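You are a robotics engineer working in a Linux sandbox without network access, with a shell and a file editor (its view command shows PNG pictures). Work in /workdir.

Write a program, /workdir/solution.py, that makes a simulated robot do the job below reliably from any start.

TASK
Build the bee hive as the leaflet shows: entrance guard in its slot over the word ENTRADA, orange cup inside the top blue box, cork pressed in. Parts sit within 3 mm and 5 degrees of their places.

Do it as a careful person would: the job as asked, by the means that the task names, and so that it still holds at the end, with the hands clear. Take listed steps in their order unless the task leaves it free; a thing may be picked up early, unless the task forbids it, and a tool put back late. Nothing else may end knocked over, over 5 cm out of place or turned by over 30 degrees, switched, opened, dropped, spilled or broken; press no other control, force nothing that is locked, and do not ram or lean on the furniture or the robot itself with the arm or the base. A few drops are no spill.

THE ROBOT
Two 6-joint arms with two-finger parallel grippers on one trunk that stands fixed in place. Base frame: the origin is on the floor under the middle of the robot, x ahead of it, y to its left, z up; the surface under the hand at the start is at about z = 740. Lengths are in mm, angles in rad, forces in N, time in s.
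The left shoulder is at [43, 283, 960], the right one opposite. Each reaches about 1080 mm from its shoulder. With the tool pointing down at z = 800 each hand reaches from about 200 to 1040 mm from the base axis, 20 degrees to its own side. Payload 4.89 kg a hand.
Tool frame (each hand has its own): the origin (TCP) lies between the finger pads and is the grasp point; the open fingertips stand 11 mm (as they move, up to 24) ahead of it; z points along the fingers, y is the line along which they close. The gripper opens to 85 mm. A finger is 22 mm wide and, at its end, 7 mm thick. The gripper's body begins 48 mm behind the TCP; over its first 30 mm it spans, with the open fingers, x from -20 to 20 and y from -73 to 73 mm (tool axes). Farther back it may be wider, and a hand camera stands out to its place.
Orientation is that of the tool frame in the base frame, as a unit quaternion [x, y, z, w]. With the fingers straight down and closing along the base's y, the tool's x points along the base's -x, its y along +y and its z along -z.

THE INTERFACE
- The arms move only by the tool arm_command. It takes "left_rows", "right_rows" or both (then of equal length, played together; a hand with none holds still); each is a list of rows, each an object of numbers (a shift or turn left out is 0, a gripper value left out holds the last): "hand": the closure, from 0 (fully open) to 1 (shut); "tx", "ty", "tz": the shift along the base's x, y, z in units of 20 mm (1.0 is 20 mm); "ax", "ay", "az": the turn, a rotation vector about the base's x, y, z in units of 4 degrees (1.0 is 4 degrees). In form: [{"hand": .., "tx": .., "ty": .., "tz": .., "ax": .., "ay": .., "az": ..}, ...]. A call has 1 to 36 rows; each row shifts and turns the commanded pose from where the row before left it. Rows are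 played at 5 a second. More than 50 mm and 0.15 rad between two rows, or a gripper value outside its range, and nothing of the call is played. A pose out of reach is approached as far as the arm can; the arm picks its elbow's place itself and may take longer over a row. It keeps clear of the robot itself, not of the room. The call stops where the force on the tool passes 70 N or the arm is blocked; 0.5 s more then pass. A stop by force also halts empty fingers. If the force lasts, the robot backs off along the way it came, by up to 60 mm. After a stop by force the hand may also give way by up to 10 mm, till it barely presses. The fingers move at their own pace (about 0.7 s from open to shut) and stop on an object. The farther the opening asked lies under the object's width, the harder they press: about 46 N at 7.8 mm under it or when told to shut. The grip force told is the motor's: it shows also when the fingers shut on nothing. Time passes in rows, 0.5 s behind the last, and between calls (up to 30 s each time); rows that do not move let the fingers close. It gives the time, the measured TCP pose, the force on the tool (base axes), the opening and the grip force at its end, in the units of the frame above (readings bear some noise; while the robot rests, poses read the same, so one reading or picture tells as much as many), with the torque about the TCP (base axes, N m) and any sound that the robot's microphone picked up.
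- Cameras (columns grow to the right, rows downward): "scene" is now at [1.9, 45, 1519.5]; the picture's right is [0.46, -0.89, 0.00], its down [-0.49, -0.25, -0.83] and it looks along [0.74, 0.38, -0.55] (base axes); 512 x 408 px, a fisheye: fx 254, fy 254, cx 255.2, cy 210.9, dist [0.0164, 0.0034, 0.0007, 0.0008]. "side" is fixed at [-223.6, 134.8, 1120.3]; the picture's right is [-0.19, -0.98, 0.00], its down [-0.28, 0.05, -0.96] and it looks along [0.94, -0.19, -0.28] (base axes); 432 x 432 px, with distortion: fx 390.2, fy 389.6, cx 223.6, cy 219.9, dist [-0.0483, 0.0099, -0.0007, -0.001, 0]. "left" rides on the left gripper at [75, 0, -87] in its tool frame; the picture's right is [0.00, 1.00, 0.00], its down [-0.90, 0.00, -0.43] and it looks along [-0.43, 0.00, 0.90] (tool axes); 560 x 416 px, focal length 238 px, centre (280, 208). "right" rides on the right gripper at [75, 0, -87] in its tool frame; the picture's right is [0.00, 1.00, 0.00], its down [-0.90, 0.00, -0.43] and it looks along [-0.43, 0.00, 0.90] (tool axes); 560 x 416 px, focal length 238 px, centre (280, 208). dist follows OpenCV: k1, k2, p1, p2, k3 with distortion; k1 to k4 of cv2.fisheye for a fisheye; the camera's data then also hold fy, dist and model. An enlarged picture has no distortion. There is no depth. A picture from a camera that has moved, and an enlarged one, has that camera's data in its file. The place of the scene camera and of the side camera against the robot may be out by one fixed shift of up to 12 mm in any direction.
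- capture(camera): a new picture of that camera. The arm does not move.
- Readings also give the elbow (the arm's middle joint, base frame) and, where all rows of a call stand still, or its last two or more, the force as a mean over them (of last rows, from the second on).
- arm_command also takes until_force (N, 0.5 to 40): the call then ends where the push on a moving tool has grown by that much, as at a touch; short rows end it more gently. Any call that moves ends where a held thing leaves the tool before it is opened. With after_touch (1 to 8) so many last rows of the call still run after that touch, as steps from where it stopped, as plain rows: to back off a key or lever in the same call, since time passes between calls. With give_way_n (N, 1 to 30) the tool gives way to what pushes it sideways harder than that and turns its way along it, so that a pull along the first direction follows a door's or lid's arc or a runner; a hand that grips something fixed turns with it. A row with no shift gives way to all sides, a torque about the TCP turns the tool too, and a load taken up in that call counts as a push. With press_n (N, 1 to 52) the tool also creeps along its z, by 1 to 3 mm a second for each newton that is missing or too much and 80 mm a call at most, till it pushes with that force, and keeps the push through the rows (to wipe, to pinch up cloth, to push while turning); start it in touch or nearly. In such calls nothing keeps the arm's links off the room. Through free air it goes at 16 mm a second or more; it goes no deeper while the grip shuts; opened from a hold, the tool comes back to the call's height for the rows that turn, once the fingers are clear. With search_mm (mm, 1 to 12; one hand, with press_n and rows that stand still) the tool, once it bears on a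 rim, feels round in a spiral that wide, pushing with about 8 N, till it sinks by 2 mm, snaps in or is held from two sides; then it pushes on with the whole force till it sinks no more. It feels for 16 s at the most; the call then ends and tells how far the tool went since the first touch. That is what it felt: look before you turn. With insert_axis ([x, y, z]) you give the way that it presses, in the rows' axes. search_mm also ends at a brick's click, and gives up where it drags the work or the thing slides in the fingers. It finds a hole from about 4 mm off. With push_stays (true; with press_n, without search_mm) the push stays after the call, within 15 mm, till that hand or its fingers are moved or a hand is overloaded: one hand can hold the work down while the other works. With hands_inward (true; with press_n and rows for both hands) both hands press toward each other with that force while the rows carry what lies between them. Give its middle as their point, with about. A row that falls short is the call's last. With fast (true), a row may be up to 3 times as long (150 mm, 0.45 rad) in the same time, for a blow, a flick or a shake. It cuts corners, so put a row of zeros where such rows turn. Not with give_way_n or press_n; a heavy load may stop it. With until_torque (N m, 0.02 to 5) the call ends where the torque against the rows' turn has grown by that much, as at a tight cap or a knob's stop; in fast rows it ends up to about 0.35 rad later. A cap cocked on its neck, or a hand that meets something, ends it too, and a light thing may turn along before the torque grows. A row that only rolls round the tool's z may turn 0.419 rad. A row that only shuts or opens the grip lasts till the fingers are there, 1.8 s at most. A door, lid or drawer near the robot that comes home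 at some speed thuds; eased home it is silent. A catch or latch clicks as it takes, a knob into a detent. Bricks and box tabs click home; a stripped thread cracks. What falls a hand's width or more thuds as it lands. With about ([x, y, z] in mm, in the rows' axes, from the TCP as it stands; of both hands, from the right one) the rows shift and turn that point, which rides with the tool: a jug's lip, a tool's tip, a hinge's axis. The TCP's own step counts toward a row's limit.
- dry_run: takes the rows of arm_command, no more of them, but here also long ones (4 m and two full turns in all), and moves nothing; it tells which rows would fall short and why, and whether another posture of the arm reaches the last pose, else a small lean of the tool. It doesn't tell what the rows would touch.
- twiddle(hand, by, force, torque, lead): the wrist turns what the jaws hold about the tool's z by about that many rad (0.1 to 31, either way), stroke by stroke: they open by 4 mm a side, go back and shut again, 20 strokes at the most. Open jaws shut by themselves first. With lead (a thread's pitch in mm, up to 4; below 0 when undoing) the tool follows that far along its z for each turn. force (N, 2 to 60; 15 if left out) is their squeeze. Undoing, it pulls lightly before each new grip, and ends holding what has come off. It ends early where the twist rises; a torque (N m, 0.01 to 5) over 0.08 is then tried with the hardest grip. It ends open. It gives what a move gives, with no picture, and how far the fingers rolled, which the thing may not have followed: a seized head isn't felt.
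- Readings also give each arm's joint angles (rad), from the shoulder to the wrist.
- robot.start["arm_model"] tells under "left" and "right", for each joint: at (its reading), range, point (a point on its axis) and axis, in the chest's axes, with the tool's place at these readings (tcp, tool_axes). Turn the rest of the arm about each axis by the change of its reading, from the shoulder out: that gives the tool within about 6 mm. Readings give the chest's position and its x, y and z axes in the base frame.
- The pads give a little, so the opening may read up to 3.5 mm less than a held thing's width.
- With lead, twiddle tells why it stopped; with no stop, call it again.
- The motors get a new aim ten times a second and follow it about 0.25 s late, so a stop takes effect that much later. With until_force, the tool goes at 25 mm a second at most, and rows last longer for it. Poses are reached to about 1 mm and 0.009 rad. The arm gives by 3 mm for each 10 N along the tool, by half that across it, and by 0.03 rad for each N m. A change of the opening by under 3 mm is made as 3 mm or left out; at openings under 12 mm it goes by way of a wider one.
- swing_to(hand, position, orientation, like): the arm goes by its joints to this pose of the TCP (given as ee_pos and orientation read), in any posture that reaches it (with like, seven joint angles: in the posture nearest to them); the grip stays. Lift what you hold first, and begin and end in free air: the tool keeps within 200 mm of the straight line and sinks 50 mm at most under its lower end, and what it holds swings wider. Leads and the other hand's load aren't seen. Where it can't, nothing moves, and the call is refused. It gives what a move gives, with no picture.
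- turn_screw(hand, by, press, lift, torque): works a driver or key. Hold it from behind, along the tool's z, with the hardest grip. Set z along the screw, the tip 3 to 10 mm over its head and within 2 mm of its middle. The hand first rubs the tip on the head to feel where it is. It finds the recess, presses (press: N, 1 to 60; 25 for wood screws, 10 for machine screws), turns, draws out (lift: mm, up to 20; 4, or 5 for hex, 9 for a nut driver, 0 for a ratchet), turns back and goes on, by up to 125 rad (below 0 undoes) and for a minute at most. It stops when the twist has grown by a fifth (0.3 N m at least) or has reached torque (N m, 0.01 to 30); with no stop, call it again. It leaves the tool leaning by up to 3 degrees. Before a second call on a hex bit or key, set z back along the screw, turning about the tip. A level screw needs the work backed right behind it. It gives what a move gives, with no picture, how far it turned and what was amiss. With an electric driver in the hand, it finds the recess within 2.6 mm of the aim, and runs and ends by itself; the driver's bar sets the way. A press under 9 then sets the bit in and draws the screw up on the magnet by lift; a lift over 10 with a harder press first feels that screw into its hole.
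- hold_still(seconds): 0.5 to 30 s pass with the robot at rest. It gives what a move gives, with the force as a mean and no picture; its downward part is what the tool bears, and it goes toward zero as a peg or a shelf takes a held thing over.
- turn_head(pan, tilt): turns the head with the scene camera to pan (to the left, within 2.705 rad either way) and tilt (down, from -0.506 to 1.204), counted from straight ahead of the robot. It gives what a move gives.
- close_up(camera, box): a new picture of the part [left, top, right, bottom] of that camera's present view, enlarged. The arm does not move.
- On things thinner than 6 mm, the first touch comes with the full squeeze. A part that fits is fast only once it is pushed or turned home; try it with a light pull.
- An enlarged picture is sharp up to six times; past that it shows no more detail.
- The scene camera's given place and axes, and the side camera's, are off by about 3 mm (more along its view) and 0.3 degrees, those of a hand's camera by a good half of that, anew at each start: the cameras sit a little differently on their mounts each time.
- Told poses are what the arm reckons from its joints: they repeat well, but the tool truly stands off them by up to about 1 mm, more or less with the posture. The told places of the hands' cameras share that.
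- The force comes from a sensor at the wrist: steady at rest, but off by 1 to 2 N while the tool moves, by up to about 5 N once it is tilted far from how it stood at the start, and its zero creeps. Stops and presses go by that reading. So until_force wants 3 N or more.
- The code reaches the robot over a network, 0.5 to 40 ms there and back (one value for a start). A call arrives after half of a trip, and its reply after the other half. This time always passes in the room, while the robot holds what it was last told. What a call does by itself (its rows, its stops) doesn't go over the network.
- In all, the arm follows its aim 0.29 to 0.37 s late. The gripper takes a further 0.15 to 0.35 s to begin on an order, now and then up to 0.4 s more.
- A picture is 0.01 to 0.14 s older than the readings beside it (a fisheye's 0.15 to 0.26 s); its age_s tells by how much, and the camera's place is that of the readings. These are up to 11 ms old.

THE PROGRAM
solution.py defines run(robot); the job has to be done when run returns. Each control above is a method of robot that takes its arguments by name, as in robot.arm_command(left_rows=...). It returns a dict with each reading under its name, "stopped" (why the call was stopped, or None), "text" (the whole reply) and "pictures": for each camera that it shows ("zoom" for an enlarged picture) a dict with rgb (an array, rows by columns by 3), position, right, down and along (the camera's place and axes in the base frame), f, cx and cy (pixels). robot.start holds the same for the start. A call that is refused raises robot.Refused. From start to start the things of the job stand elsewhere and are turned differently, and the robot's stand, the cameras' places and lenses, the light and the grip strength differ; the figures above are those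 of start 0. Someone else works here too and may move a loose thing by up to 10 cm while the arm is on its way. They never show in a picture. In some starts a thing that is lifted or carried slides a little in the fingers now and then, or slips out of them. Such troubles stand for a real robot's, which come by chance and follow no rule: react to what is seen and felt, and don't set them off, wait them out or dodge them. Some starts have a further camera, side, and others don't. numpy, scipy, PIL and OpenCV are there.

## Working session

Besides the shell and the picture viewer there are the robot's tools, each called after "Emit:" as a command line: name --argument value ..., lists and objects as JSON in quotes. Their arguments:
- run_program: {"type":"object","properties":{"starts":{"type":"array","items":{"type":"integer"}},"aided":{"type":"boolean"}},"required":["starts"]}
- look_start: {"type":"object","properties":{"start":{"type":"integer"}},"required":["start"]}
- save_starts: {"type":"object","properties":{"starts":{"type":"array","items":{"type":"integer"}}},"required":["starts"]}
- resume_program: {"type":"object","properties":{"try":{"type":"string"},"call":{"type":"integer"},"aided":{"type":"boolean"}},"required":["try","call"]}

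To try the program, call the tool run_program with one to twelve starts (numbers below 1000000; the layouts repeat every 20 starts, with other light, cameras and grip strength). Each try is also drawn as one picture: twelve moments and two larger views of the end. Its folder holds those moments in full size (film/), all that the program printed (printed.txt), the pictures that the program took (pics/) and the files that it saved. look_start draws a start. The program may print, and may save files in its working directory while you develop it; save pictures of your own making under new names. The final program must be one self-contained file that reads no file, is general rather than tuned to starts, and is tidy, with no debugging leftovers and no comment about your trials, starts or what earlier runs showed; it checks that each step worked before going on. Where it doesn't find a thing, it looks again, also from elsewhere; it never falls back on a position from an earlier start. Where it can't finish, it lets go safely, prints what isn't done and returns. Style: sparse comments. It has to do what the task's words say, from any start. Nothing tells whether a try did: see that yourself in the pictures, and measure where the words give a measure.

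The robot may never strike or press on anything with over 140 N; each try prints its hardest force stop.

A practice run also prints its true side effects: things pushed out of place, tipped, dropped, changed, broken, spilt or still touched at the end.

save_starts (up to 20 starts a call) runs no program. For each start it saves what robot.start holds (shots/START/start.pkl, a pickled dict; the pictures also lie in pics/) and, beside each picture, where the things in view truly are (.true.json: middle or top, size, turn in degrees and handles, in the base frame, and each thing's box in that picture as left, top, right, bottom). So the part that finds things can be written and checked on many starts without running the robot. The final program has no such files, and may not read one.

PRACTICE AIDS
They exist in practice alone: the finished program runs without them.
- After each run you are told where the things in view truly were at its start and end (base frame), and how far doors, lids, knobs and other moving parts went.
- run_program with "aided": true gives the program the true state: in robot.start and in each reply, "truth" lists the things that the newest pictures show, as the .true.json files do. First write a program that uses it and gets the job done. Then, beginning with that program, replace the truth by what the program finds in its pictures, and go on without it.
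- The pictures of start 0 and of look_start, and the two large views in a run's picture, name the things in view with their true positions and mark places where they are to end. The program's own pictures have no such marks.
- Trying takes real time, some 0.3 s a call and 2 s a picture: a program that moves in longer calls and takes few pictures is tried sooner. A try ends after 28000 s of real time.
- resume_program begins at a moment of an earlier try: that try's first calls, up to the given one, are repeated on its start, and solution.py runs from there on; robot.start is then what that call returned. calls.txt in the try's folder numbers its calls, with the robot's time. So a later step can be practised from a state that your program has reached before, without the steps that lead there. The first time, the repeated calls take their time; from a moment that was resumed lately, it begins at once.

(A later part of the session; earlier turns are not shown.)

Emit:
run_program --starts '[67,68,72,79]'

```text
start 67: the program ran to its end; ended at 1322 s after 649 calls; force stops 0; side effects: none; picture: runs/022_start67/film.png
truly, at the start (base frame, mm): entrance guard middle [690.0, 276.0, 753.0], turned 179.0 degrees; brood box middle [846.0, 162.0, 766.0], turned 59.0 degrees; upper brood box middle [857.0, -143.0, 766.0], turned 74.0 degrees; honey super middle [653.0, 159.0, 761.0], turned -25.0 degrees; honey super middle [674.0, -166.0, 761.0], turned -110.0 degrees; feeder cup middle [767.0, 391.0, 753.0], turned -86.0 degrees; hive lid middle [805.0, -363.0, 760.0], turned -115.0 degrees; vent cork middle [717.0, 317.0, 754.0], turned 123.0 degrees; parts block middle [835.0, 305.0, 748.0], turned -90.0 degrees
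truly, at the end (base frame, mm): entrance guard middle [713.0, 9.0, 799.0], turned -90.0 degrees; brood box middle [782.0, 9.0, 791.0], turned -90.0 degrees; upper brood box middle [786.0, 10.0, 836.0], turned 90.0 degrees; honey super middle [787.0, 10.0, 911.0], turned -90.0 degrees; honey super middle [787.0, 10.0, 876.0], turned -90.0 degrees; feeder cup middle [787.0, 10.0, 908.0], turned -37.0 degrees; hive lid middle [787.0, 10.0, 945.0], turned -90.0 degrees; vent cork middle [787.0, 10.0, 951.0], turned -21.0 degrees
yellow box: in its place
guard: let go on purpose
guard: let go on purpose
guard: no way to take it
guard: let go on purpose
guard: in its place
green box: in its place
blue box: in its place
blue box: in its place
cup: let go on purpose
cup: let go on purpose
cup: in its place
lid: in its place
cork: let go on purpose
cork: let go on purpose
cork: let go on purpose
cork: in its place

start 68: the program ran to its end; ended at 2071 s after 718 calls; force stops 0; side effects: hive cork on the floor; picture: runs/022_start68/film.png
truly, at the start (base frame, mm): entrance guard middle [997.0, 204.0, 753.0], turned -139.0 degrees; brood box middle [837.0, 168.0, 766.0], turned -95.0 degrees; upper brood box middle [817.0, -144.0, 766.0], turned -53.0 degrees; honey super middle [587.0, 130.0, 761.0], turned 5.0 degrees; honey super middle [640.0, -143.0, 761.0], turned -91.0 degrees; feeder cup middle [705.0, 395.0, 753.0], turned 8.0 degrees; hive lid middle [721.0, -341.0, 760.0], turned -44.0 degrees; vent cork middle [614.0, 258.0, 754.0], turned 141.0 degrees; parts block middle [785.0, 305.0, 748.0], turned -90.0 degrees
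truly, at the end (base frame, mm): entrance guard middle [663.0, 10.0, 799.0], turned -90.0 degrees; brood box middle [732.0, 10.0, 791.0], turned -90.0 degrees; upper brood box middle [736.0, 10.0, 836.0], turned -90.0 degrees; honey super middle [735.0, 10.0, 911.0], turned -90.0 degrees; honey super middle [736.0, 10.0, 876.0], turned -90.0 degrees; feeder cup middle [735.0, 10.0, 908.0], turned -135.0 degrees; hive lid middle [736.0, 11.0, 945.0], turned -90.0 degrees; vent cork middle [-289.0, 400.0, 14.0], turned -21.0 degrees
yellow box: in its place
guard: let go on purpose
guard: stopped on the way
guard: stopped on the way
guard: in its place
green box: in its place
blue box: in its place
blue box: in its place
cup: let go on purpose
cup: stopped on the way
cup: let go on purpose
cup: in its place
lid: in its place
cork: it is nowhere to be seen
cork: no way to take it
cork: no way to take it
cork: no way to take it
cork: no way to take it
cork: no way to take it
cork: no way to take it
cork: no way to take it
cork: no way to take it
cork: no way to take it
cork: no way to take it
cork: no way to take it
cork: no way to take it
cork: no way to take it
cork: no way to take it
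cork: no way to take it
Stopped: the cork could not be put in its place
Not done: cork

start 72: the program ran to its end; ended at 1292 s after 670 calls; force stops 0; side effects: none; picture: runs/022_start72/film.png
truly, at the start (base frame, mm): entrance guard middle [874.0, 343.0, 753.0], turned -169.0 degrees; brood box middle [811.0, 125.0, 766.0], turned -90.0 degrees; upper brood box middle [815.0, -205.0, 766.0], turned -90.0 degrees; honey super middle [618.0, 183.0, 761.0], turned -174.0 degrees; honey super middle [679.0, -166.0, 761.0], turned -180.0 degrees; feeder cup middle [575.0, 333.0, 753.0], turned -131.0 degrees; hive lid middle [659.0, -315.0, 760.0], turned -89.0 degrees; vent cork middle [694.0, 58.0, 754.0], turned 75.0 degrees; parts block middle [785.0, 255.0, 748.0], turned -90.0 degrees
truly, at the end (base frame, mm): entrance guard middle [662.0, -39.0, 799.0], turned -90.0 degrees; brood box middle [731.0, -40.0, 791.0], turned -90.0 degrees; upper brood box middle [735.0, -41.0, 836.0], turned -91.0 degrees; honey super middle [736.0, -41.0, 911.0], turned -90.0 degrees; honey super middle [735.0, -41.0, 876.0], turned 90.0 degrees; feeder cup middle [735.0, -40.0, 908.0], turned 136.0 degrees; hive lid middle [735.0, -40.0, 945.0], turned -90.0 degrees; vent cork middle [735.0, -40.0, 951.0], turned 170.0 degrees
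yellow box: in its place
guard: let go on purpose
guard: let go on purpose
guard: let go on purpose
guard: in its place
green box: in its place
blue box: in its place
blue box: in its place
cup: stopped on the way
cup: let go on purpose
cup: in its place
lid: in its place
cork: let go on purpose
cork: let go on purpose
cork: let go on purpose
cork: stopped on the way
cork: stopped on the way
cork: in its place

start 79: the program ran to its end; ended at 1855 s after 834 calls; force stops 0; side effects: none; picture: runs/022_start79/film.png
truly, at the start (base frame, mm): entrance guard middle [828.0, 238.0, 753.0], turned -11.0 degrees; brood box middle [862.0, -12.0, 766.0], turned 164.0 degrees; upper brood box middle [848.0, -318.0, 766.0], turned -85.0 degrees; honey super middle [688.0, 46.0, 761.0], turned -102.0 degrees; honey super middle [656.0, -322.0, 761.0], turned -94.0 degrees; feeder cup middle [715.0, 185.0, 753.0], turned 24.0 degrees; hive lid middle [731.0, -499.0, 760.0], turned -44.0 degrees; vent cork middle [857.0, 89.0, 752.0], turned 3.0 degrees; parts block middle [835.0, 155.0, 748.0], turned -90.0 degrees
truly, at the end (base frame, mm): entrance guard middle [713.0, -140.0, 799.0], turned -90.0 degrees; brood box middle [782.0, -141.0, 791.0], turned -90.0 degrees; upper brood box middle [786.0, -141.0, 836.0], turned -90.0 degrees; honey super middle [786.0, -141.0, 876.0], turned -90.0 degrees; honey super middle [787.0, -142.0, 911.0], turned -90.0 degrees; feeder cup middle [787.0, -141.0, 908.0], turned 56.0 degrees; hive lid middle [787.0, -141.0, 945.0], turned -90.0 degrees; vent cork middle [787.0, -141.0, 951.0], turned -26.0 degrees
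yellow box: in its place
guard: let go on purpose
guard: let go on purpose
guard: stopped on the way
guard: let go on purpose
guard: it could not be taken
guard: it could not be taken
guard: in its place
green box: in its place
blue box: in its place
blue box: in its place
cup: let go on purpose
cup: let go on purpose
cup: in its place
lid: in its place
cork: let go on purpose
cork: stopped on the way
cork: let go on purpose
cork: in its place
```

```bash
cd /workdir && grep -nE "TROUBLE|STOP|DROP|plan|drag|find" runs/022_start68/trace.txt | cut -c1-220 | head -90
```

```text
1:c8 1s find yellow box [[847.5, 177.1, 743.0] yaw -95.1 tilt 0.0 e0.98 c1.00 s1.00 m79 r28]
2:c8 2s find green box [[823.6, -141.3, 742.5] yaw 126.9 tilt 0.0 e0.97 c1.00 s1.00 m67]
3:c8 4s find blue box [[646.9, -140.4, 741.3] yaw 88.5 tilt 0.0 e0.98 c1.00 s1.00 m80]
4:c8 5s find blue box [[591.9, 139.5, 743.4] yaw 5.4 tilt 0.0 e0.98 c1.00 s1.00 m79]
5:c8 6s find lid [[722.1, -337.2, 746.3] yaw 135.4 tilt 0.0 e0.99 c0.96 s1.00 m64]
6:c8 11s find base [[737.1, 14.6, 749.4] yaw -90.3 tilt 0.0 e0.97 c0.84 s1.00 m77]
7:c8 15s find parts block [[793.2, 310.4, 744.3] yaw -90.2 tilt 0.0 e1.00 c0.87 s1.00 m39]
8:c8 16s find cup [[715.5, 407.6, 738.6] yaw -0.0 tilt 0.0 e0.97 c0.77 s1.00 m17]
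9:c8 18s find cork [[624.9, 265.9, 739.5] yaw -0.0 tilt 0.0 e0.95 c0.88 s1.00 m11]
10:c8 28s find guard [[1025.8, 195.1, 741.3] yaw -137.6 tilt 38.0 e0.94 c0.74 s1.00 m13]
23:c29 33s plan guard [left cost 2.3 later None drop 13.0 place lean 10 cam -180 at [672.0, 10.0, 776.0]] from [1010.0, 188.0, 740.0] lean 28
29:c32 33s plan cup [left cost 0.8 later None drop 0.0 place lean 0 cam 135 at [736.0, 10.0, 894.0]] from [705.0, 395.0, 740.0] lean 0
35:c35 34s plan cork [left cost 1.0 later None drop 0.0 place lean 0 cam 150 at [736.0, 10.0, 937.0]] from [614.0, 258.0, 740.0] lean 0
36:c35 35s plan yellow box [left cost 0.1 later None drop 0.0 place lean 0 cam -180 at [736.0, 10.0, 764.0]] from [841.0, 167.0, 739.0] lean 0
47:c56 36s plan guard [left cost 2.3 later None drop 13.0 place lean 10 cam 180 at [670.0, 10.0, 776.0]] from [1010.0, 188.0, 740.0] lean 28
53:c70 37s DROP guard [636.01, 197.43, 842.83]
54:c70 37s TROUBLE guard let go on purpose
63:c75 43s plan guard [left cost 6.7 later None drop 0.0 place lean 42 cam 180 at [670.0, 10.0, 776.0]] from [599.0, 258.0, 741.0] lean 48
75:c86 46s STOP left stopped in row 4 (left hand): the held thing left the tool; the commanded pose is now the measured one [-0.8, 2.2, -0.4] [584.1, 306.4, 925.9] 187.70
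76:c86 46s TROUBLE guard stopped on the way
84:c91 50s plan guard [left cost 5.9 later None drop 0.0 place lean 45 cam 180 at [670.0, 10.0, 776.0]] from [602.0, 270.0, 742.0] lean 45
96:c99 54s plan guard [left cost 5.9 later None drop 0.0 place lean 45 cam 180 at [670.0, 10.0, 776.0]] from [602.0, 270.0, 742.0] lean 45
112:c107 69s plan guard [left cost 5.9 later None drop 0.0 place lean 45 cam 180 at [670.0, 10.0, 776.0]] from [602.0, 323.0, 741.0] lean 45
126:c119 71s STOP left stopped in row 8 (left hand): the held thing left the tool; the commanded pose is now the measured one [-0.2, 1.5, -0.7] [664.6, 279.1, 871.4] 261.00
127:c119 71s TROUBLE guard stopped on the way
136:c124 77s plan guard [left cost 5.7 later None drop 0.0 place lean 45 cam 180 at [670.0, 10.0, 776.0]] from [670.0, 282.0, 742.0] lean 45
154:c146 81s plan green box [right cost 0.1 later None drop 0.0 place lean 0 cam 180 at [736.0, 9.0, 809.0]] from [820.0, -146.0, 740.0] lean 0
163:c167 82s plan blue box [right cost 0.1 later None drop 0.0 place lean 0 cam -180 at [737.0, 10.0, 855.0]] from [643.0, -145.0, 740.0] lean 0
171:c187 83s plan blue box [left cost 0.2 later None drop 0.0 place lean 0 cam 90 at [737.0, 10.0, 890.0]] from [587.0, 129.0, 739.0] lean 0
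181:c211 85s plan cup [left cost 0.8 later None drop 0.0 place lean 0 cam 135 at [735.0, 9.0, 894.0]] from [705.0, 395.0, 740.0] lean 0
187:c226 85s DROP cup [651.99, 231.48, 837.87]
188:c226 85s TROUBLE cup let go on purpose
195:c231 102s plan cup [left cost 0.5 later 4.717940619152166 drop 0.0 place lean 0 cam -60 at [584.0, 143.0, 758.0]] from [649.0, 206.0, 758.0] lean 0
203:c243 102s STOP left stopped in row 15 (left hand): the held thing left the tool; the commanded pose is now the measured one [-0.3, 0.1, 0.0] [612.2, 169.9, 847.0] 493.20
204:c243 102s TROUBLE cup stopped on the way
209:c248 104s plan cup [left cost 0.8 later None drop 0.0 place lean 0 cam 135 at [735.0, 9.0, 894.0]] from [709.0, 193.0, 740.0] lean 0
215:c262 105s DROP cup [692.89, -225.89, 840.33]
216:c262 105s TROUBLE cup let go on purpose
221:c270 106s plan cup [right cost 0.8 later None drop 0.0 place lean 0 cam -135 at [735.0, 9.0, 894.0]] from [694.0, -226.0, 740.0] lean 0
232:c294 107s plan lid [right cost 0.1 later None drop 0.0 place lean 0 cam -180 at [736.0, 10.0, 925.0]] from [722.0, -340.0, 740.0] lean 0
240:c315 109s plan cork [left cost 1.0 later None drop 0.0 place lean 0 cam 150 at [736.0, 11.0, 938.0]] from [614.0, 258.0, 740.0] lean 0
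250:c339 113s find cork [[945.5, -195.0, 752.0] yaw -89.4 tilt 90.0 e0.72 c0.35 s0.92 m5]
256:c353 140s find cork [[1035.5, -18.9, 952.7] yaw -93.5 tilt 147.5 e0.72 c0.71 s0.91 m5]
261:c365 180s find cork [[917.5, -66.0, 778.8] yaw 86.8 tilt 161.4 e0.70 c0.53 s0.89 m5]
297:c420 273s TROUBLE cork it is nowhere to be seen
308:c437 312s find cork [[628.1, 61.3, 748.3] yaw 119.1 tilt 5.9 e0.76 c0.54 s1.00 m5]
313:c455 357s find cork [[917.2, -224.2, 770.9] yaw 105.2 tilt 143.9 e0.71 c0.38 s1.00 m4]
319:c462 401s plan cork [right cost 5.8 later 4.877757021337421 drop 0.0 place lean 0 cam 150 at [709.0, -452.0, 752.0]] from [955.0, -222.0, 758.0] lean 3
328:c474 431s plan cork None from [953.0, -197.0, 752.0]
329:c474 431s TROUBLE cork no way to take it
335:c481 448s plan cork None from [1049.0, -240.0, 932.0]
336:c481 449s TROUBLE cork no way to take it
339:c484 456s plan cork None from [1049.0, -241.0, 932.0]
340:c484 456s TROUBLE cork no way to take it
343:c494 487s find cork [[946.4, -189.8, 751.8] yaw -89.7 tilt 90.0 e0.76 c0.38 s0.89 m6]
346:c497 495s plan cork None from [1031.0, -43.0, 947.0]
347:c497 496s drag cork right 36.00 [-16.97, -16.97, 0.0]
349:c503 496s dragged [-16.19, -17.27, -18.9] [-2.8, 0.5, 0.0]
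354:c517 534s find cork [[945.1, -226.2, 751.9] yaw -98.3 tilt 90.0 e0.67 c0.36 s0.91 m4]
360:c524 561s plan cork [right cost 5.3 later 0.9912700757890825 drop 0.0 place lean 45 cam 180 at [637.0, -265.0, 740.0]] from [955.0, -222.0, 760.0] lean 44
363:c530 571s plan cork None from [955.0, -225.0, 769.0]
364:c530 571s TROUBLE cork no way to take it
367:c534 596s plan cork [right cost 2.6 later 4.922722234589739 drop 0.0 place lean 30 cam -180 at [623.0, -385.0, 752.0]] from [1009.0, -265.0, 948.0] lean 39
370:c539 609s plan cork [right cost 5.5 later 0.9912700757890825 drop 0.0 place lean 60 cam 165 at [637.0, -265.0, 740.0]] from [1042.0, -246.0, 946.0] lean 53
374:c544 635s plan cork [right cost 3.6 later 4.922722234589739 drop 0.0 place lean 30 cam -180 at [623.0, -385.0, 752.0]] from [1008.0, -165.0, 938.0] lean 56
377:c548 645s plan cork None from [1035.0, -155.0, 917.0]
378:c548 645s TROUBLE cork no way to take it
381:c558 672s find cork [[1034.2, -19.3, 953.2] yaw -93.4 tilt 145.0 e0.75 c0.60 s0.95 m5]
385:c569 697s find cork [[626.9, 62.2, 749.9] yaw 117.9 tilt 6.6 e0.72 c0.55 s1.00 m4]
391:c585 732s find cork [[915.2, -199.4, 745.0] yaw 100.8 tilt 65.1 e0.79 c0.35 s0.99 m5]
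398:c593 775s plan cork [right cost 7.1 later 4.877757021337421 drop 0.0 place lean 0 cam 150 at [709.0, -452.0, 752.0]] from [955.0, -193.0, 756.0] lean 4
411:c610 807s plan cork [right cost 5.9 later 0.9912700757890825 drop 0.0 place lean 60 cam 165 at [637.0, -265.0, 740.0]] from [1041.0, -228.0, 953.0] lean 59
417:c627 834s find cork [[1038.4, -19.4, 950.9] yaw -93.7 tilt 145.4 e0.76 c0.69 s0.88 m5]
421:c638 856s find cork [[627.6, 64.0, 747.1] yaw 133.3 tilt 7.0 e0.73 c0.51 s1.00 m4]
428:c658 886s find cork [[912.9, -220.2, 746.8] yaw 79.3 tilt 67.3 e0.73 c0.31 s1.00 m4]
441:c679 918s plan cork None from [972.0, 28.0, 821.0]
442:c679 918s TROUBLE cork no way to take it
446:c684 927s plan cork None from [972.0, 27.0, 821.0]
447:c684 927s TROUBLE cork no way to take it
450:c687 934s plan cork None from [972.0, 27.0, 821.0]
451:c687 934s TROUBLE cork no way to take it
455:c691 944s plan cork None from [972.0, 26.0, 822.0]
456:c691 944s TROUBLE cork no way to take it
464:c701 959s plan cork None from [965.0, 32.0, 823.0]
465:c701 959s TROUBLE cork no way to take it
468:c705 966s plan cork None from [959.0, -51.0, 759.0]
469:c705 966s TROUBLE cork no way to take it
472:c708 972s plan cork None from [959.0, -60.0, 755.0]
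473:c708 973s TROUBLE cork no way to take it
476:c711 978s plan cork None from [959.0, -56.0, 754.0]
```

View /workdir/runs/022_start68/film.png

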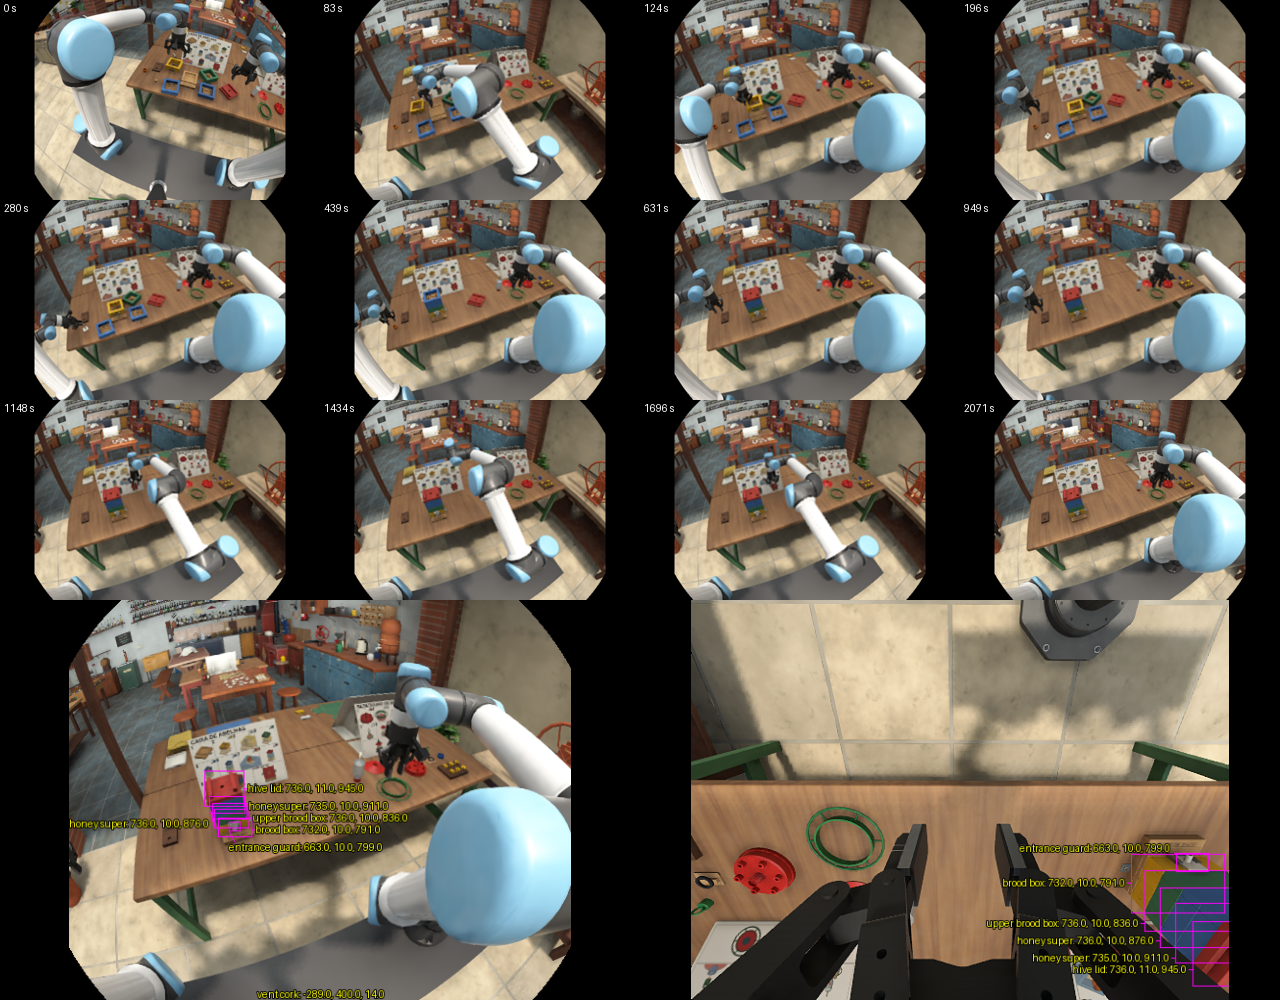

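```bash
cd /workdir && sed -n 30,135p runs/022_start68/trace.txt | grep -E "cork|DROP|STOP|grip|between" | cut -c1-200; sed -n 240,250p runs/022_start68/trace.txt | cut -c1-200
```

```text
c34 34s #16 spot cork [[613.6, 257.8, 740.0] yaw 0.0 tilt 0.0 e0.96 c0.97 s1.00 m11] d[-7.6, -3.8, 0.0] w[-0.0, -0.0, 0.0]
c35 34s #17 spot cork [[613.6, 258.0, 739.7] yaw 0.0 tilt 0.0 e0.96 c0.96 s1.00 m25] d[-7.6, -3.6, -0.3] w[-0.0, -0.0, 0.0]
c35 34s plan cork [left cost 1.0 later None drop 0.0 place lean 0 cam 150 at [736.0, 10.0, 937.0]] from [614.0, 258.0, 740.0] lean 0
c43 35s #25 between yellow box [[841.1, 167.1, 739.2] yaw -95.2 tilt 0.1 e0.90 c0.98 s0.79 m64 r19] d[-0.0, 0.0, -0.1] w[-0.0, -0.0, 0.1]
c44 35s grip 16.80 63.10 [0.4, 0.0, 0.1]
c64 37s #31 between guard [[1009.5, 188.2, 739.9] yaw -139.1 tilt 37.8 e0.95 c0.88 s1.00 m40] d[0.0, 0.2, 0.1] w[0.0, -0.0, -0.1]
c65 37s grip 40.00 24.30 [-0.2, 1.5, -0.3]
c70 37s DROP guard [636.01, 197.43, 842.83]
c74 38s #35 spot cork [[603.4, 263.1, 739.6] yaw -0.0 tilt 0.0 e0.48 c0.00 s1.00 m-100] d[-10.2, 5.1, 0.1] w[-0.0, 0.0, -0.0]
c75 43s #40 spot cork [[603.4, 263.1, 739.6] yaw -0.0 tilt 0.0 e0.48 c0.00 s1.00 m-100] d[-10.2, 5.1, 0.1] w[-0.0, 0.0, -0.0]
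c78 44s #43 spot cork [[603.7, 256.4, 739.6] yaw 0.0 tilt 0.0 e0.18 c0.03 s1.00 m-100] d[-9.9, -1.6, 0.0] w[0.0, 0.0, 0.0]
c79 45s #48 spot cork [[603.7, 256.4, 739.6] yaw 0.0 tilt 0.0 e0.18 c0.03 s1.00 m-100] d[-9.9, -1.6, 0.0] w[0.0, 0.0, 0.0]
c82 45s #49 between guard [[599.2, 258.0, 741.4] yaw 17.2 tilt 90.0 e0.96 c0.98 s0.91 m44] d[0.1, -0.0, 0.5] w[0.0, 0.0, -0.1]
c83 45s grip 40.00 24.30 [-0.6, 2.1, 0.1]
c86 46s STOP left stopped in row 4 (left hand): the held thing left the tool; the commanded pose is now the measured one [-0.8, 2.2, -0.4] [584.1, 306.4, 925.9] 187.70
c91 50s #57 spot cork [[608.0, 264.4, 739.6] yaw 0.0 tilt 0.0 e0.32 c0.02 s1.00 m-100] d[-5.6, 6.4, 0.0] w[0.0, -0.0, 0.0]
c94 51s #61 spot cork [[579.9, 147.6, 752.0] yaw 38.0 tilt 90.0 e0.62 c0.37 s0.80 m2] d[-25.1, -121.4, -1.6] w[86.4, 29.7, 29.7]
c95 53s #67 spot cork [[579.9, 147.6, 752.0] yaw 38.0 tilt 90.0 e0.62 c0.37 s0.80 m2] d[-25.1, -121.4, -1.6] w[86.4, 29.7, 29.7]
c98 53s #68 between guard [[599.1, 271.7, 741.9] yaw 37.3 tilt 90.0 e0.04 c0.01 s0.52 m-100] d[-0.8, 2.9, 0.1] w[-0.0, 0.0, -6.3]
c102 55s #72 spot cork [[592.9, 147.3, 752.0] yaw -35.6 tilt 90.0 e0.56 c0.35 s0.79 m1] d[-28.9, -122.0, -1.5] w[86.8, -27.9, -27.9]
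c106 65s #78 spot cork [[610.2, 262.7, 739.5] yaw -0.0 tilt 0.0 e0.12 c0.03 s1.00 m-100] d[-3.4, 4.7, -0.1] w[-0.0, 0.0, -0.0]
c107 69s #83 spot cork [[610.2, 262.7, 739.5] yaw -0.0 tilt 0.0 e0.12 c0.03 s1.00 m-100] d[-3.4, 4.7, -0.1] w[-0.0, 0.0, -0.0]
c110 70s #87 spot cork [[612.5, 251.9, 739.6] yaw 0.0 tilt 0.0 e0.17 c0.06 s1.00 m-100] d[-1.1, -6.1, 0.0] w[0.0, -0.0, 0.0]
c111 71s #93 spot cork [[612.5, 251.9, 739.6] yaw 0.0 tilt 0.0 e0.17 c0.06 s1.00 m-100] d[-1.1, -6.1, 0.0] w[0.0, -0.0, 0.0]
c114 71s #94 between guard [[602.2, 322.4, 741.7] yaw 43.3 tilt 90.0 e0.90 c0.82 s0.63 m21] d[-0.0, 0.2, 0.3] w[0.0, 0.0, -0.4]
c115 71s grip 10.90 35.90 [-0.2, 2.5, -0.1]
c119 71s STOP left stopped in row 8 (left hand): the held thing left the tool; the commanded pose is now the measured one [-0.2, 1.5, -0.7] [664.6, 279.1, 871.4] 261.00
c123 72s #98 spot cork [[615.4, 258.5, 739.5] yaw 0.0 tilt 0.0 e0.13 c0.04 s1.00 m-100] d[1.8, 0.5, -0.0] w[-0.0, 0.0, -0.0]
c124 77s #103 spot cork [[615.4, 258.5, 739.5] yaw 0.0 tilt 0.0 e0.13 c0.04 s1.00 m-100] d[1.8, 0.5, -0.0] w[-0.0, 0.0, -0.0]
c315 109s plan cork [left cost 1.0 later None drop 0.0 place lean 0 cam 150 at [736.0, 11.0, 938.0]] from [614.0, 258.0, 740.0] lean 0
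c318 109s #178 fixed lid [[735.1, 10.6, 924.7] yaw 90.1 tilt 0.0 e0.91 c0.98 s0.99 m61] d[-1.0, -0.5, -0.4] w[-0.0, -0.0, -0.0]
c322 110s #179 spot cork [[616.2, 258.9, 739.6] yaw 0.0 tilt 0.0 e0.05 c0.09 s1.00 m-100] d[2.6, 0.9, 0.0] w[0.0, 0.0, 0.0]
c323 110s #180 spot cork [[616.6, 258.2, 739.6] yaw 0.0 tilt 0.0 e0.02 c0.08 s1.00 m-100] d[3.0, 0.2, 0.0] w[-0.0, 0.0, -0.0]
c325 110s #181 spot cork [[617.1, 254.8, 739.5] yaw 0.0 tilt 0.0 e0.19 c0.06 s1.00 m-100] d[3.5, -3.2, -0.0] w[-0.0, -0.0, -0.0]
c326 111s #182 spot cork [[612.0, 259.0, 739.6] yaw 0.0 tilt 0.0 e0.02 c0.05 s1.00 m-100] d[-1.6, 1.0, -0.0] w[-0.0, 0.0, -0.0]
c328 111s #183 spot cork [[617.5, 258.0, 739.5] yaw 0.0 tilt 0.0 e0.14 c0.08 s1.00 m-100] d[3.9, -0.0, -0.0] w[-0.0, 0.0, -0.0]
c329 111s #184 spot cork [[620.9, 259.6, 739.5] yaw 0.0 tilt 0.0 e0.01 c0.07 s1.00 m-100] d[7.3, 1.6, -0.0] w[0.0, 0.0, -0.0]
c331 112s #185 spot cork [[609.2, 252.9, 739.6] yaw 0.0 tilt 0.0 e0.15 c0.03 s1.00 m-100] d[-4.4, -5.1, 0.0] w[0.0, 0.0, 0.0]
c332 112s #186 spot cork [[604.2, 255.6, 739.6] yaw 0.0 tilt 0.0 e0.01 c0.03 s1.00 m-100] d[-9.4, -2.4, 0.0] w[0.0, 0.0, 0.0]
c339 113s find cork [[945.5, -195.0, 752.0] yaw -89.4 tilt 90.0 e0.72 c0.35 s0.92 m5]
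```

```bash
cd /workdir && grep -nE "TROUBLE|STOP|DROP|plan guard|drag|between guard|grip" runs/022_start79/trace.txt | cut -c1-200 | head -60; echo; grep -nE "TROUBLE|STOP|DROP|plan guard|drag|between guard" runs/022_start67/trace.txt | cut -c1-200 | head -24
```

```text
25:c29 31s plan guard [left cost 2.7 later None drop 11.0 place lean 0 cam 0 at [721.0, -141.0, 776.0]] from [832.0, 257.0, 740.0] lean 38
42:c43 48s grip 23.50 43.70 [-0.1, 0.0, 0.2]
51:c61 50s grip 16.70 44.80 [-0.9, -0.7, 1.2]
56:c73 51s plan guard [left cost 2.7 later None drop 11.0 place lean 0 cam 0 at [722.0, -141.0, 776.0]] from [832.0, 257.0, 740.0] lean 38
61:c84 52s #40 between guard [[831.4, 256.5, 739.7] yaw -11.4 tilt 37.6 e1.00 c0.80 s1.00 m39] d[-0.2, -0.2, -0.1] w[-0.0, 0.0, 0.1]
62:c85 52s grip 40.00 20.70 [1.1, 0.4, 0.3]
64:c91 53s DROP guard [852.64, 93.86, 843.51]
65:c91 53s TROUBLE guard let go on purpose
72:c97 96s plan guard [left cost 5.3 later 9.676772848968495 drop 0.0 place lean 3 cam 60 at [648.0, 171.0, 756.0]] from [833.0, 99.0, 756.0] lean 3
79:c105 98s #54 between guard [[833.0, 98.1, 756.0] yaw -70.9 tilt 90.0 e0.99 c0.97 s1.00 m45] d[0.1, -0.2, 0.3] w[0.0, -0.0, 0.1]
80:c106 98s grip 44.00 25.30 [0.2, -0.1, 0.4]
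86:c116 104s plan guard [left cost 8.7 later 2.705649645524014 drop 0.0 place lean 56 cam -152 at [640.0, 205.0, 741.0]] from [648.0, 171.0, 756.0] lean 58
92:c125 106s #64 between guard [[648.9, 170.6, 756.4] yaw -119.9 tilt 90.0 e0.92 c0.00 s0.91 m-99] d[0.0, -0.0, 0.5] w[0.1, -0.0, -0.2]
93:c126 106s grip 4.00 40.90 [-1.2, 0.3, 0.6]
98:c137 106s plan guard [right cost 2.7 later None drop 14.0 place lean 19 cam 180 at [720.0, -141.0, 776.0]] from [640.0, 205.0, 741.0] lean 19
105:c147 107s #74 between guard [[640.8, 204.1, 740.4] yaw -119.2 tilt 37.9 e0.95 c0.95 s1.00 m43] d[0.5, -0.4, -0.4] w[-0.0, 0.0, 0.4]
106:c148 107s grip 40.00 24.40 [1.0, -0.1, 0.5]
108:c153 108s DROP guard [707.93, -97.54, 856.54]
109:c153 108s TROUBLE guard let go on purpose
120:c158 127s plan guard [right cost 15.8 later 2.6374286814801415 drop 0.0 place lean 37 cam -90 at [928.0, -465.0, 741.0]] from [650.0, -97.0, 770.0] lean 53
125:c166 129s #90 between guard [[651.4, -96.0, 768.2] yaw -63.8 tilt 127.7 e0.93 c0.82 s1.00 m28] d[0.3, 0.1, 0.2] w[-0.0, 0.1, 0.1]
126:c167 129s grip 40.00 23.90 [-0.6, -0.9, 0.9]
128:c170 129s STOP right stopped in row 4 (right hand): the held thing left the tool; the commanded pose is now the measured one [-0.5, -1.0, 0.1] [628.5, -106.7, 951.3] 432.80
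129:c170 129s TROUBLE guard stopped on the way
138:c175 160s plan guard [left cost 8.1 later 9.734659170734346 drop 0.0 place lean 33 cam -120 at [888.0, 261.0, 756.0]] from [683.0, -69.0, 762.0] lean 20
141:c184 161s #102 between guard [[681.4, -68.6, 763.0] yaw 112.9 tilt 105.6 e0.92 c0.69 s0.71 m24] d[-0.0, -0.6, -0.6] w[2.4, -1.4, 0.3]
142:c185 161s grip 44.40 26.00 [-0.5, 0.0, 1.6]
146:c196 167s plan guard [left cost 8.8 later 2.7345139157642047 drop 0.0 place lean 56 cam -152 at [640.0, 235.0, 741.0]] from [888.0, 261.0, 756.0] lean 58
150:c205 168s #108 between guard [[886.9, 260.4, 756.3] yaw -120.2 tilt 90.0 e0.91 c0.47 s0.92 m23] d[0.0, 0.1, 0.1] w[0.0, -0.0, -0.2]
151:c206 168s grip 4.00 41.30 [-1.5, 0.4, 0.2]
156:c216 168s plan guard [right cost 2.7 later None drop 14.0 place lean 19 cam 180 at [722.0, -142.0, 776.0]] from [640.0, 235.0, 741.0] lean 19
161:c224 170s #116 between guard [[642.1, 233.3, 740.4] yaw -117.7 tilt 37.9 e0.96 c0.96 s1.00 m44] d[0.5, -0.0, -0.6] w[-0.0, 0.0, -0.1]
162:c225 170s grip 40.00 21.40 [0.7, -0.1, 0.4]
164:c231 170s DROP guard [798.29, -137.33, 841.33]
165:c231 170s TROUBLE guard let go on purpose
174:c236 185s plan guard None from [790.0, -135.0, 783.0]
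175:c236 185s drag guard right 24.00 [15.45, -4.14, 0.0]
177:c242 185s dragged [15.99, -4.18, 0.77] [0.4, -1.2, 2.1]
184:c248 200s plan guard None from [789.0, -133.0, 783.0]
185:c248 200s drag guard right 12.00 [15.45, -4.14, 0.0]
187:c254 200s dragged [15.25, -4.14, 0.6] [-0.2, 0.2, 2.6]
194:c260 216s plan guard None from [788.0, -132.0, 783.0]
195:c260 216s drag guard right 12.00 [15.45, -4.14, 0.0]
197:c266 216s dragged [15.65, -4.09, -0.26] [-1.2, -0.1, 2.6]
204:c272 233s plan guard None from [788.0, -132.0, 784.0]
205:c272 233s drag guard right 12.00 [15.45, -4.14, 0.0]
207:c278 233s dragged [16.0, -4.4, -0.49] [-0.1, 0.0, 0.8]
214:c284 247s plan guard None from [789.0, -132.0, 784.0]
215:c284 247s drag guard right 12.00 [15.45, -4.14, 0.0]
217:c290 247s dragged [15.6, -4.34, -0.46] [0.3, -0.4, 0.1]
218:c292 247s TROUBLE guard it could not be taken
225:c296 259s plan guard None from [748.0, -145.0, 776.0]
226:c296 259s drag guard right 12.00 [15.45, -4.14, 0.0]
228:c302 259s dragged [15.39, -4.29, -0.37] [-0.1, -0.2, 1.6]
235:c308 274s plan guard None from [789.0, -133.0, 784.0]
236:c308 274s drag guard right 12.00 [16.0, 0.0, 0.0]
238:c314 274s dragged [15.81, -0.37, -0.38] [0.1, -0.6, 2.8]
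245:c320 287s plan guard None from [789.0, -134.0, 783.0]
246:c320 287s drag guard right 12.00 [16.0, 0.0, 0.0]
248:c326 287s dragged [16.15, 0.42, -0.19] [-0.3, -0.3, 3.2]

28:c29 33s plan guard [left cost 2.4 later None drop 14.0 place lean 19 cam 180 at [720.0, 9.0, 776.0]] from [689.0, 256.0, 739.0] lean 19
60:c63 37s plan guard [left cost 2.4 later None drop 14.0 place lean 19 cam 180 at [720.0, 9.0, 776.0]] from [689.0, 256.0, 739.0] lean 19
64:c71 40s #44 between guard [[689.3, 255.9, 740.3] yaw 179.3 tilt 37.7 e0.96 c0.91 s1.00 m44] d[-0.0, -0.4, -0.3] w[0.0, 0.0, 0.1]
67:c77 40s DROP guard [713.06, 232.94, 854.48]
68:c77 40s TROUBLE guard let go on purpose
79:c82 81s plan guard [left cost 5.2 later 7.462014380265096 drop 0.0 place lean 7 cam -150 at [648.0, 416.0, 769.0]] from [695.0, 248.0, 770.0] lean 7
84:c89 82s #60 between guard [[694.9, 248.7, 768.2] yaw -25.8 tilt 127.9 e0.94 c0.89 s0.79 m26] d[0.2, 0.2, -0.7] w[0.0, 0.0, -0.2]
90:c100 91s plan guard [left cost 6.5 later 2.269681805860815 drop 0.0 place lean 52 cam -150 at [645.0, 414.0, 741.0]] from [648.0, 416.0, 769.0] lean 38
96:c109 91s #69 between guard [[648.8, 416.9, 768.0] yaw -59.7 tilt 127.9 e0.96 c0.84 s1.00 m34] d[0.4, 0.4, 0.2] w[-0.0, 0.0, 0.0]
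101:c121 92s plan guard [left cost 2.3 later None drop 14.0 place lean 19 cam 180 at [720.0, 9.0, 776.0]] from [645.0, 414.0, 741.0] lean 19
106:c130 94s #76 between guard [[645.4, 414.6, 740.4] yaw -59.9 tilt 37.8 e0.94 c0.80 s1.00 m41] d[0.8, 0.1, -0.6] w[-0.0, 0.0, -0.0]
109:c136 95s DROP guard [849.69, 236.81, 845.88]
110:c136 95s TROUBLE guard let go on purpose
119:c141 106s plan guard None from [1001.0, 163.0, 742.0]
120:c141 106s TROUBLE guard no way to take it
123:c144 133s plan guard [left cost 9.2 later 7.502825135662005 drop 0.0 place lean 22 cam 60 at [642.0, 423.0, 769.0]] from [801.0, 122.0, 769.0] lean 22
126:c149 152s plan guard [left cost 9.2 later 7.761035855943717 drop 0.0 place lean 37 cam -150 at [618.0, 399.0, 769.0]] from [800.0, 121.0, 768.0] lean 38
129:c156 153s #92 between guard [[800.8, 120.4, 767.4] yaw 65.9 tilt 127.1 e0.98 c0.00 s1.00 m-99] d[1.6, -1.2, -1.4] w[-0.0, -0.0, 0.1]
137:c167 160s plan guard [left cost 7.1 later 2.321502991795953 drop 0.0 place lean 32 cam 60 at [640.0, 329.0, 741.0]] from [618.0, 399.0, 769.0] lean 58
140:c176 161s #100 between guard [[618.2, 398.4, 768.3] yaw 120.0 tilt 128.0 e0.95 c0.87 s1.00 m32] d[-0.2, 0.2, -0.0] w[0.0, -0.0, 0.2]
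146:c188 161s plan guard [left cost 2.3 later None drop 14.0 place lean 19 cam 180 at [720.0, 9.0, 776.0]] from [640.0, 329.0, 741.0] lean 19
151:c197 164s #108 between guard [[639.9, 329.7, 740.2] yaw -30.6 tilt 37.8 e0.95 c0.79 s1.00 m42] d[0.6, 0.8, -0.9] w[-0.0, 0.0, 0.1]
154:c203 164s DROP guard [705.12, 235.27, 848.55]
155:c203 164s TROUBLE guard let go on purpose
```

```bash
cd /workdir && sed -n 165,300p runs/022_start79/trace.txt | grep -E "guard|drag" | cut -c1-170 | awk 'NR<12 || NR>62' | head -50; cat dev/chips.py
```

```text
c231 170s TROUBLE guard let go on purpose
c235 183s #121 spot guard [[789.6, -134.7, 784.8] yaw -87.6 tilt 100.9 e1.00 c0.98 s1.00 m21] d[-30.2, 1.7, -3.4] w[1.6, -100.5, 1.9]
c236 184s #122 spot guard [[789.7, -135.1, 782.7] yaw -87.7 tilt 100.9 e0.95 c0.96 s0.99 m34] d[-30.1, 1.3, -5.5] w[1.2, -100.6, 2.1]
c236 185s plan guard None from [790.0, -135.0, 783.0]
c236 185s drag guard right 24.00 [15.45, -4.14, 0.0]
c242 185s dragged [15.99, -4.18, 0.77] [0.4, -1.2, 2.1]
c247 198s #128 spot guard [[788.5, -132.8, 785.5] yaw -80.8 tilt 103.2 e1.00 c0.98 s1.00 m21] d[-16.2, 3.8, 2.1] w[-1.2, -2.5, 6.9]
c248 199s #129 spot guard [[788.7, -132.7, 783.6] yaw -80.6 tilt 102.0 e0.99 c0.97 s1.00 m35] d[-16.1, 3.8, 0.6] w[-1.3, -1.3, 7.2]
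c248 200s plan guard None from [789.0, -133.0, 783.0]
c248 200s drag guard right 12.00 [15.45, -4.14, 0.0]
c254 200s dragged [15.25, -4.14, 0.6] [-0.2, 0.2, 2.6]
c374 341s dragged [15.85, 0.0, 0.04] [-0.5, -0.5, 2.9]
c379 351s #194 spot guard [[791.3, -136.6, 785.3] yaw -69.9 tilt 102.1 e1.00 c0.99 s1.00 m21] d[-15.0, -1.2, 1.5] w[-2.9, -1.7, -0.2]
c380 352s #195 spot guard [[791.5, -136.5, 783.3] yaw -69.8 tilt 101.3 e0.99 c0.98 s1.00 m32] d[-14.9, -1.1, -0.1] w[-2.4, -0.6, -0.1]
c380 353s plan guard None from [791.0, -137.0, 783.0]
c380 353s drag guard right 0.00 [15.45, 4.14, 0.0]
c386 353s dragged [14.93, 3.83, 0.48] [-0.7, -1.5, 4.6]
# chips.py RUN n1 n2 ... : enlarged overlays of trace pictures
exec(open('/workdir/dev/common.py').read())
args=sys.argv[1:]; ims=[]
for a in args:
    if '_' in a: V=load_views(glob.glob('/workdir/runs/'+a+'*')[0]); continue
    k=int(a); w,name,v,p=V[k-1]; s=next(s for s in TS.values() if s.name==name) if name!='base' else BASE
    ims.append(chip(v,s,p,300,f'{k} {w}',rad=1.7*s.radius if s.radius<40 else None))
cv2.imwrite('/workdir/view/a.png',grid(ims,min(5,len(ims))))
```

```bash
cd /workdir && grep -E "spot guard|drag|plan guard|TROUBLE" runs/022_start79/trace.txt | sed -n '/^c386/,$p' | cut -c1-170 | head -20; python3 dev/chips.py 022_start79 121 122 129 195 201 202
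```

```text
c386 353s dragged [14.93, 3.83, 0.48] [-0.7, -1.5, 4.6]
c391 354s #200 spot guard [[802.4, -133.4, 784.6] yaw -69.7 tilt 100.6 e0.98 c0.99 s1.00 m23] d[-4.6, -1.0, 1.6] w[-0.2, 0.4, 0.0]
c392 354s #201 spot guard [[802.7, -133.5, 782.5] yaw -69.7 tilt 100.3 e0.94 c0.97 s1.00 m29] d[-4.3, -1.1, -0.4] w[-0.2, 0.7, -0.0]
c392 356s plan guard None from [803.0, -133.0, 782.0]
c392 356s drag guard right 0.00 [13.86, -8.0, 0.0]
c398 356s dragged [13.04, -8.84, 1.26] [-3.5, -2.2, 8.6]
c403 368s #206 spot guard [[796.0, -139.2, 790.7] yaw -63.8 tilt 128.3 e0.90 c0.96 s1.00 m17] d[-16.0, 2.6, -1.4] w[13.6, -24.7, 5.8]
c404 369s #207 spot guard [[796.4, -139.0, 789.9] yaw -64.6 tilt 127.5 e0.99 c0.95 s0.97 m39] d[-15.7, 2.5, -2.0] w[11.7, -24.7, 5.4]
c404 394s plan guard [right cost 7.9 later 7.611788712525026 drop 0.0 place lean 8 cam 120 at [907.0, -583.0, 769.0]] from [796.0, -139.0, 790.0] lean 7
c408 394s #210 spot guard [[796.1, -138.9, 790.6] yaw -64.4 tilt 127.7 e1.00 c0.96 s0.95 m33] d[-0.2, 0.2, 0.7] w[0.3, -0.1, 0.2]
c409 395s #211 spot guard [[795.9, -139.0, 790.6] yaw -64.5 tilt 128.9 e0.99 c0.96 s0.95 m35] d[-0.2, 0.2, 0.4] w[0.8, -1.2, 0.2]
c424 400s plan guard [right cost 6.6 later 2.5199194718536484 drop 0.0 place lean 52 cam 180 at [642.0, -628.0, 741.0]] from [907.0, -583.0, 769.0] lean 38
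c428 400s #215 spot guard [[907.3, -583.3, 768.1] yaw -150.5 tilt 128.0 e0.97 c0.95 s1.00 m35] d[0.3, 0.2, -0.6] w[0.0, 0.0, -0.5]
c429 401s #216 spot guard [[907.4, -583.5, 767.9] yaw -150.6 tilt 128.0 e0.92 c0.95 s1.00 m34] d[0.4, 0.0, -0.8] w[0.0, -0.0, -0.6]
c444 401s plan guard [right cost 2.5 later None drop 14.0 place lean 19 cam 180 at [722.0, -142.0, 776.0]] from [642.0, -628.0, 741.0] lean 19
c449 401s #220 spot guard [[642.4, -628.5, 741.0] yaw -88.9 tilt 38.0 e0.91 c0.97 s1.00 m28] d[0.4, -0.4, -0.2] w[0.0, -0.0, 1.1]
c450 402s #221 spot guard [[642.3, -629.0, 740.9] yaw -89.8 tilt 37.9 e0.94 c0.89 s1.00 m38] d[0.4, -0.6, -0.3] w[-0.0, 0.1, 0.2]
c550 407s TROUBLE cup let go on purpose
c590 414s TROUBLE cup let go on purpose
c684 424s TROUBLE cork let go on purpose
```

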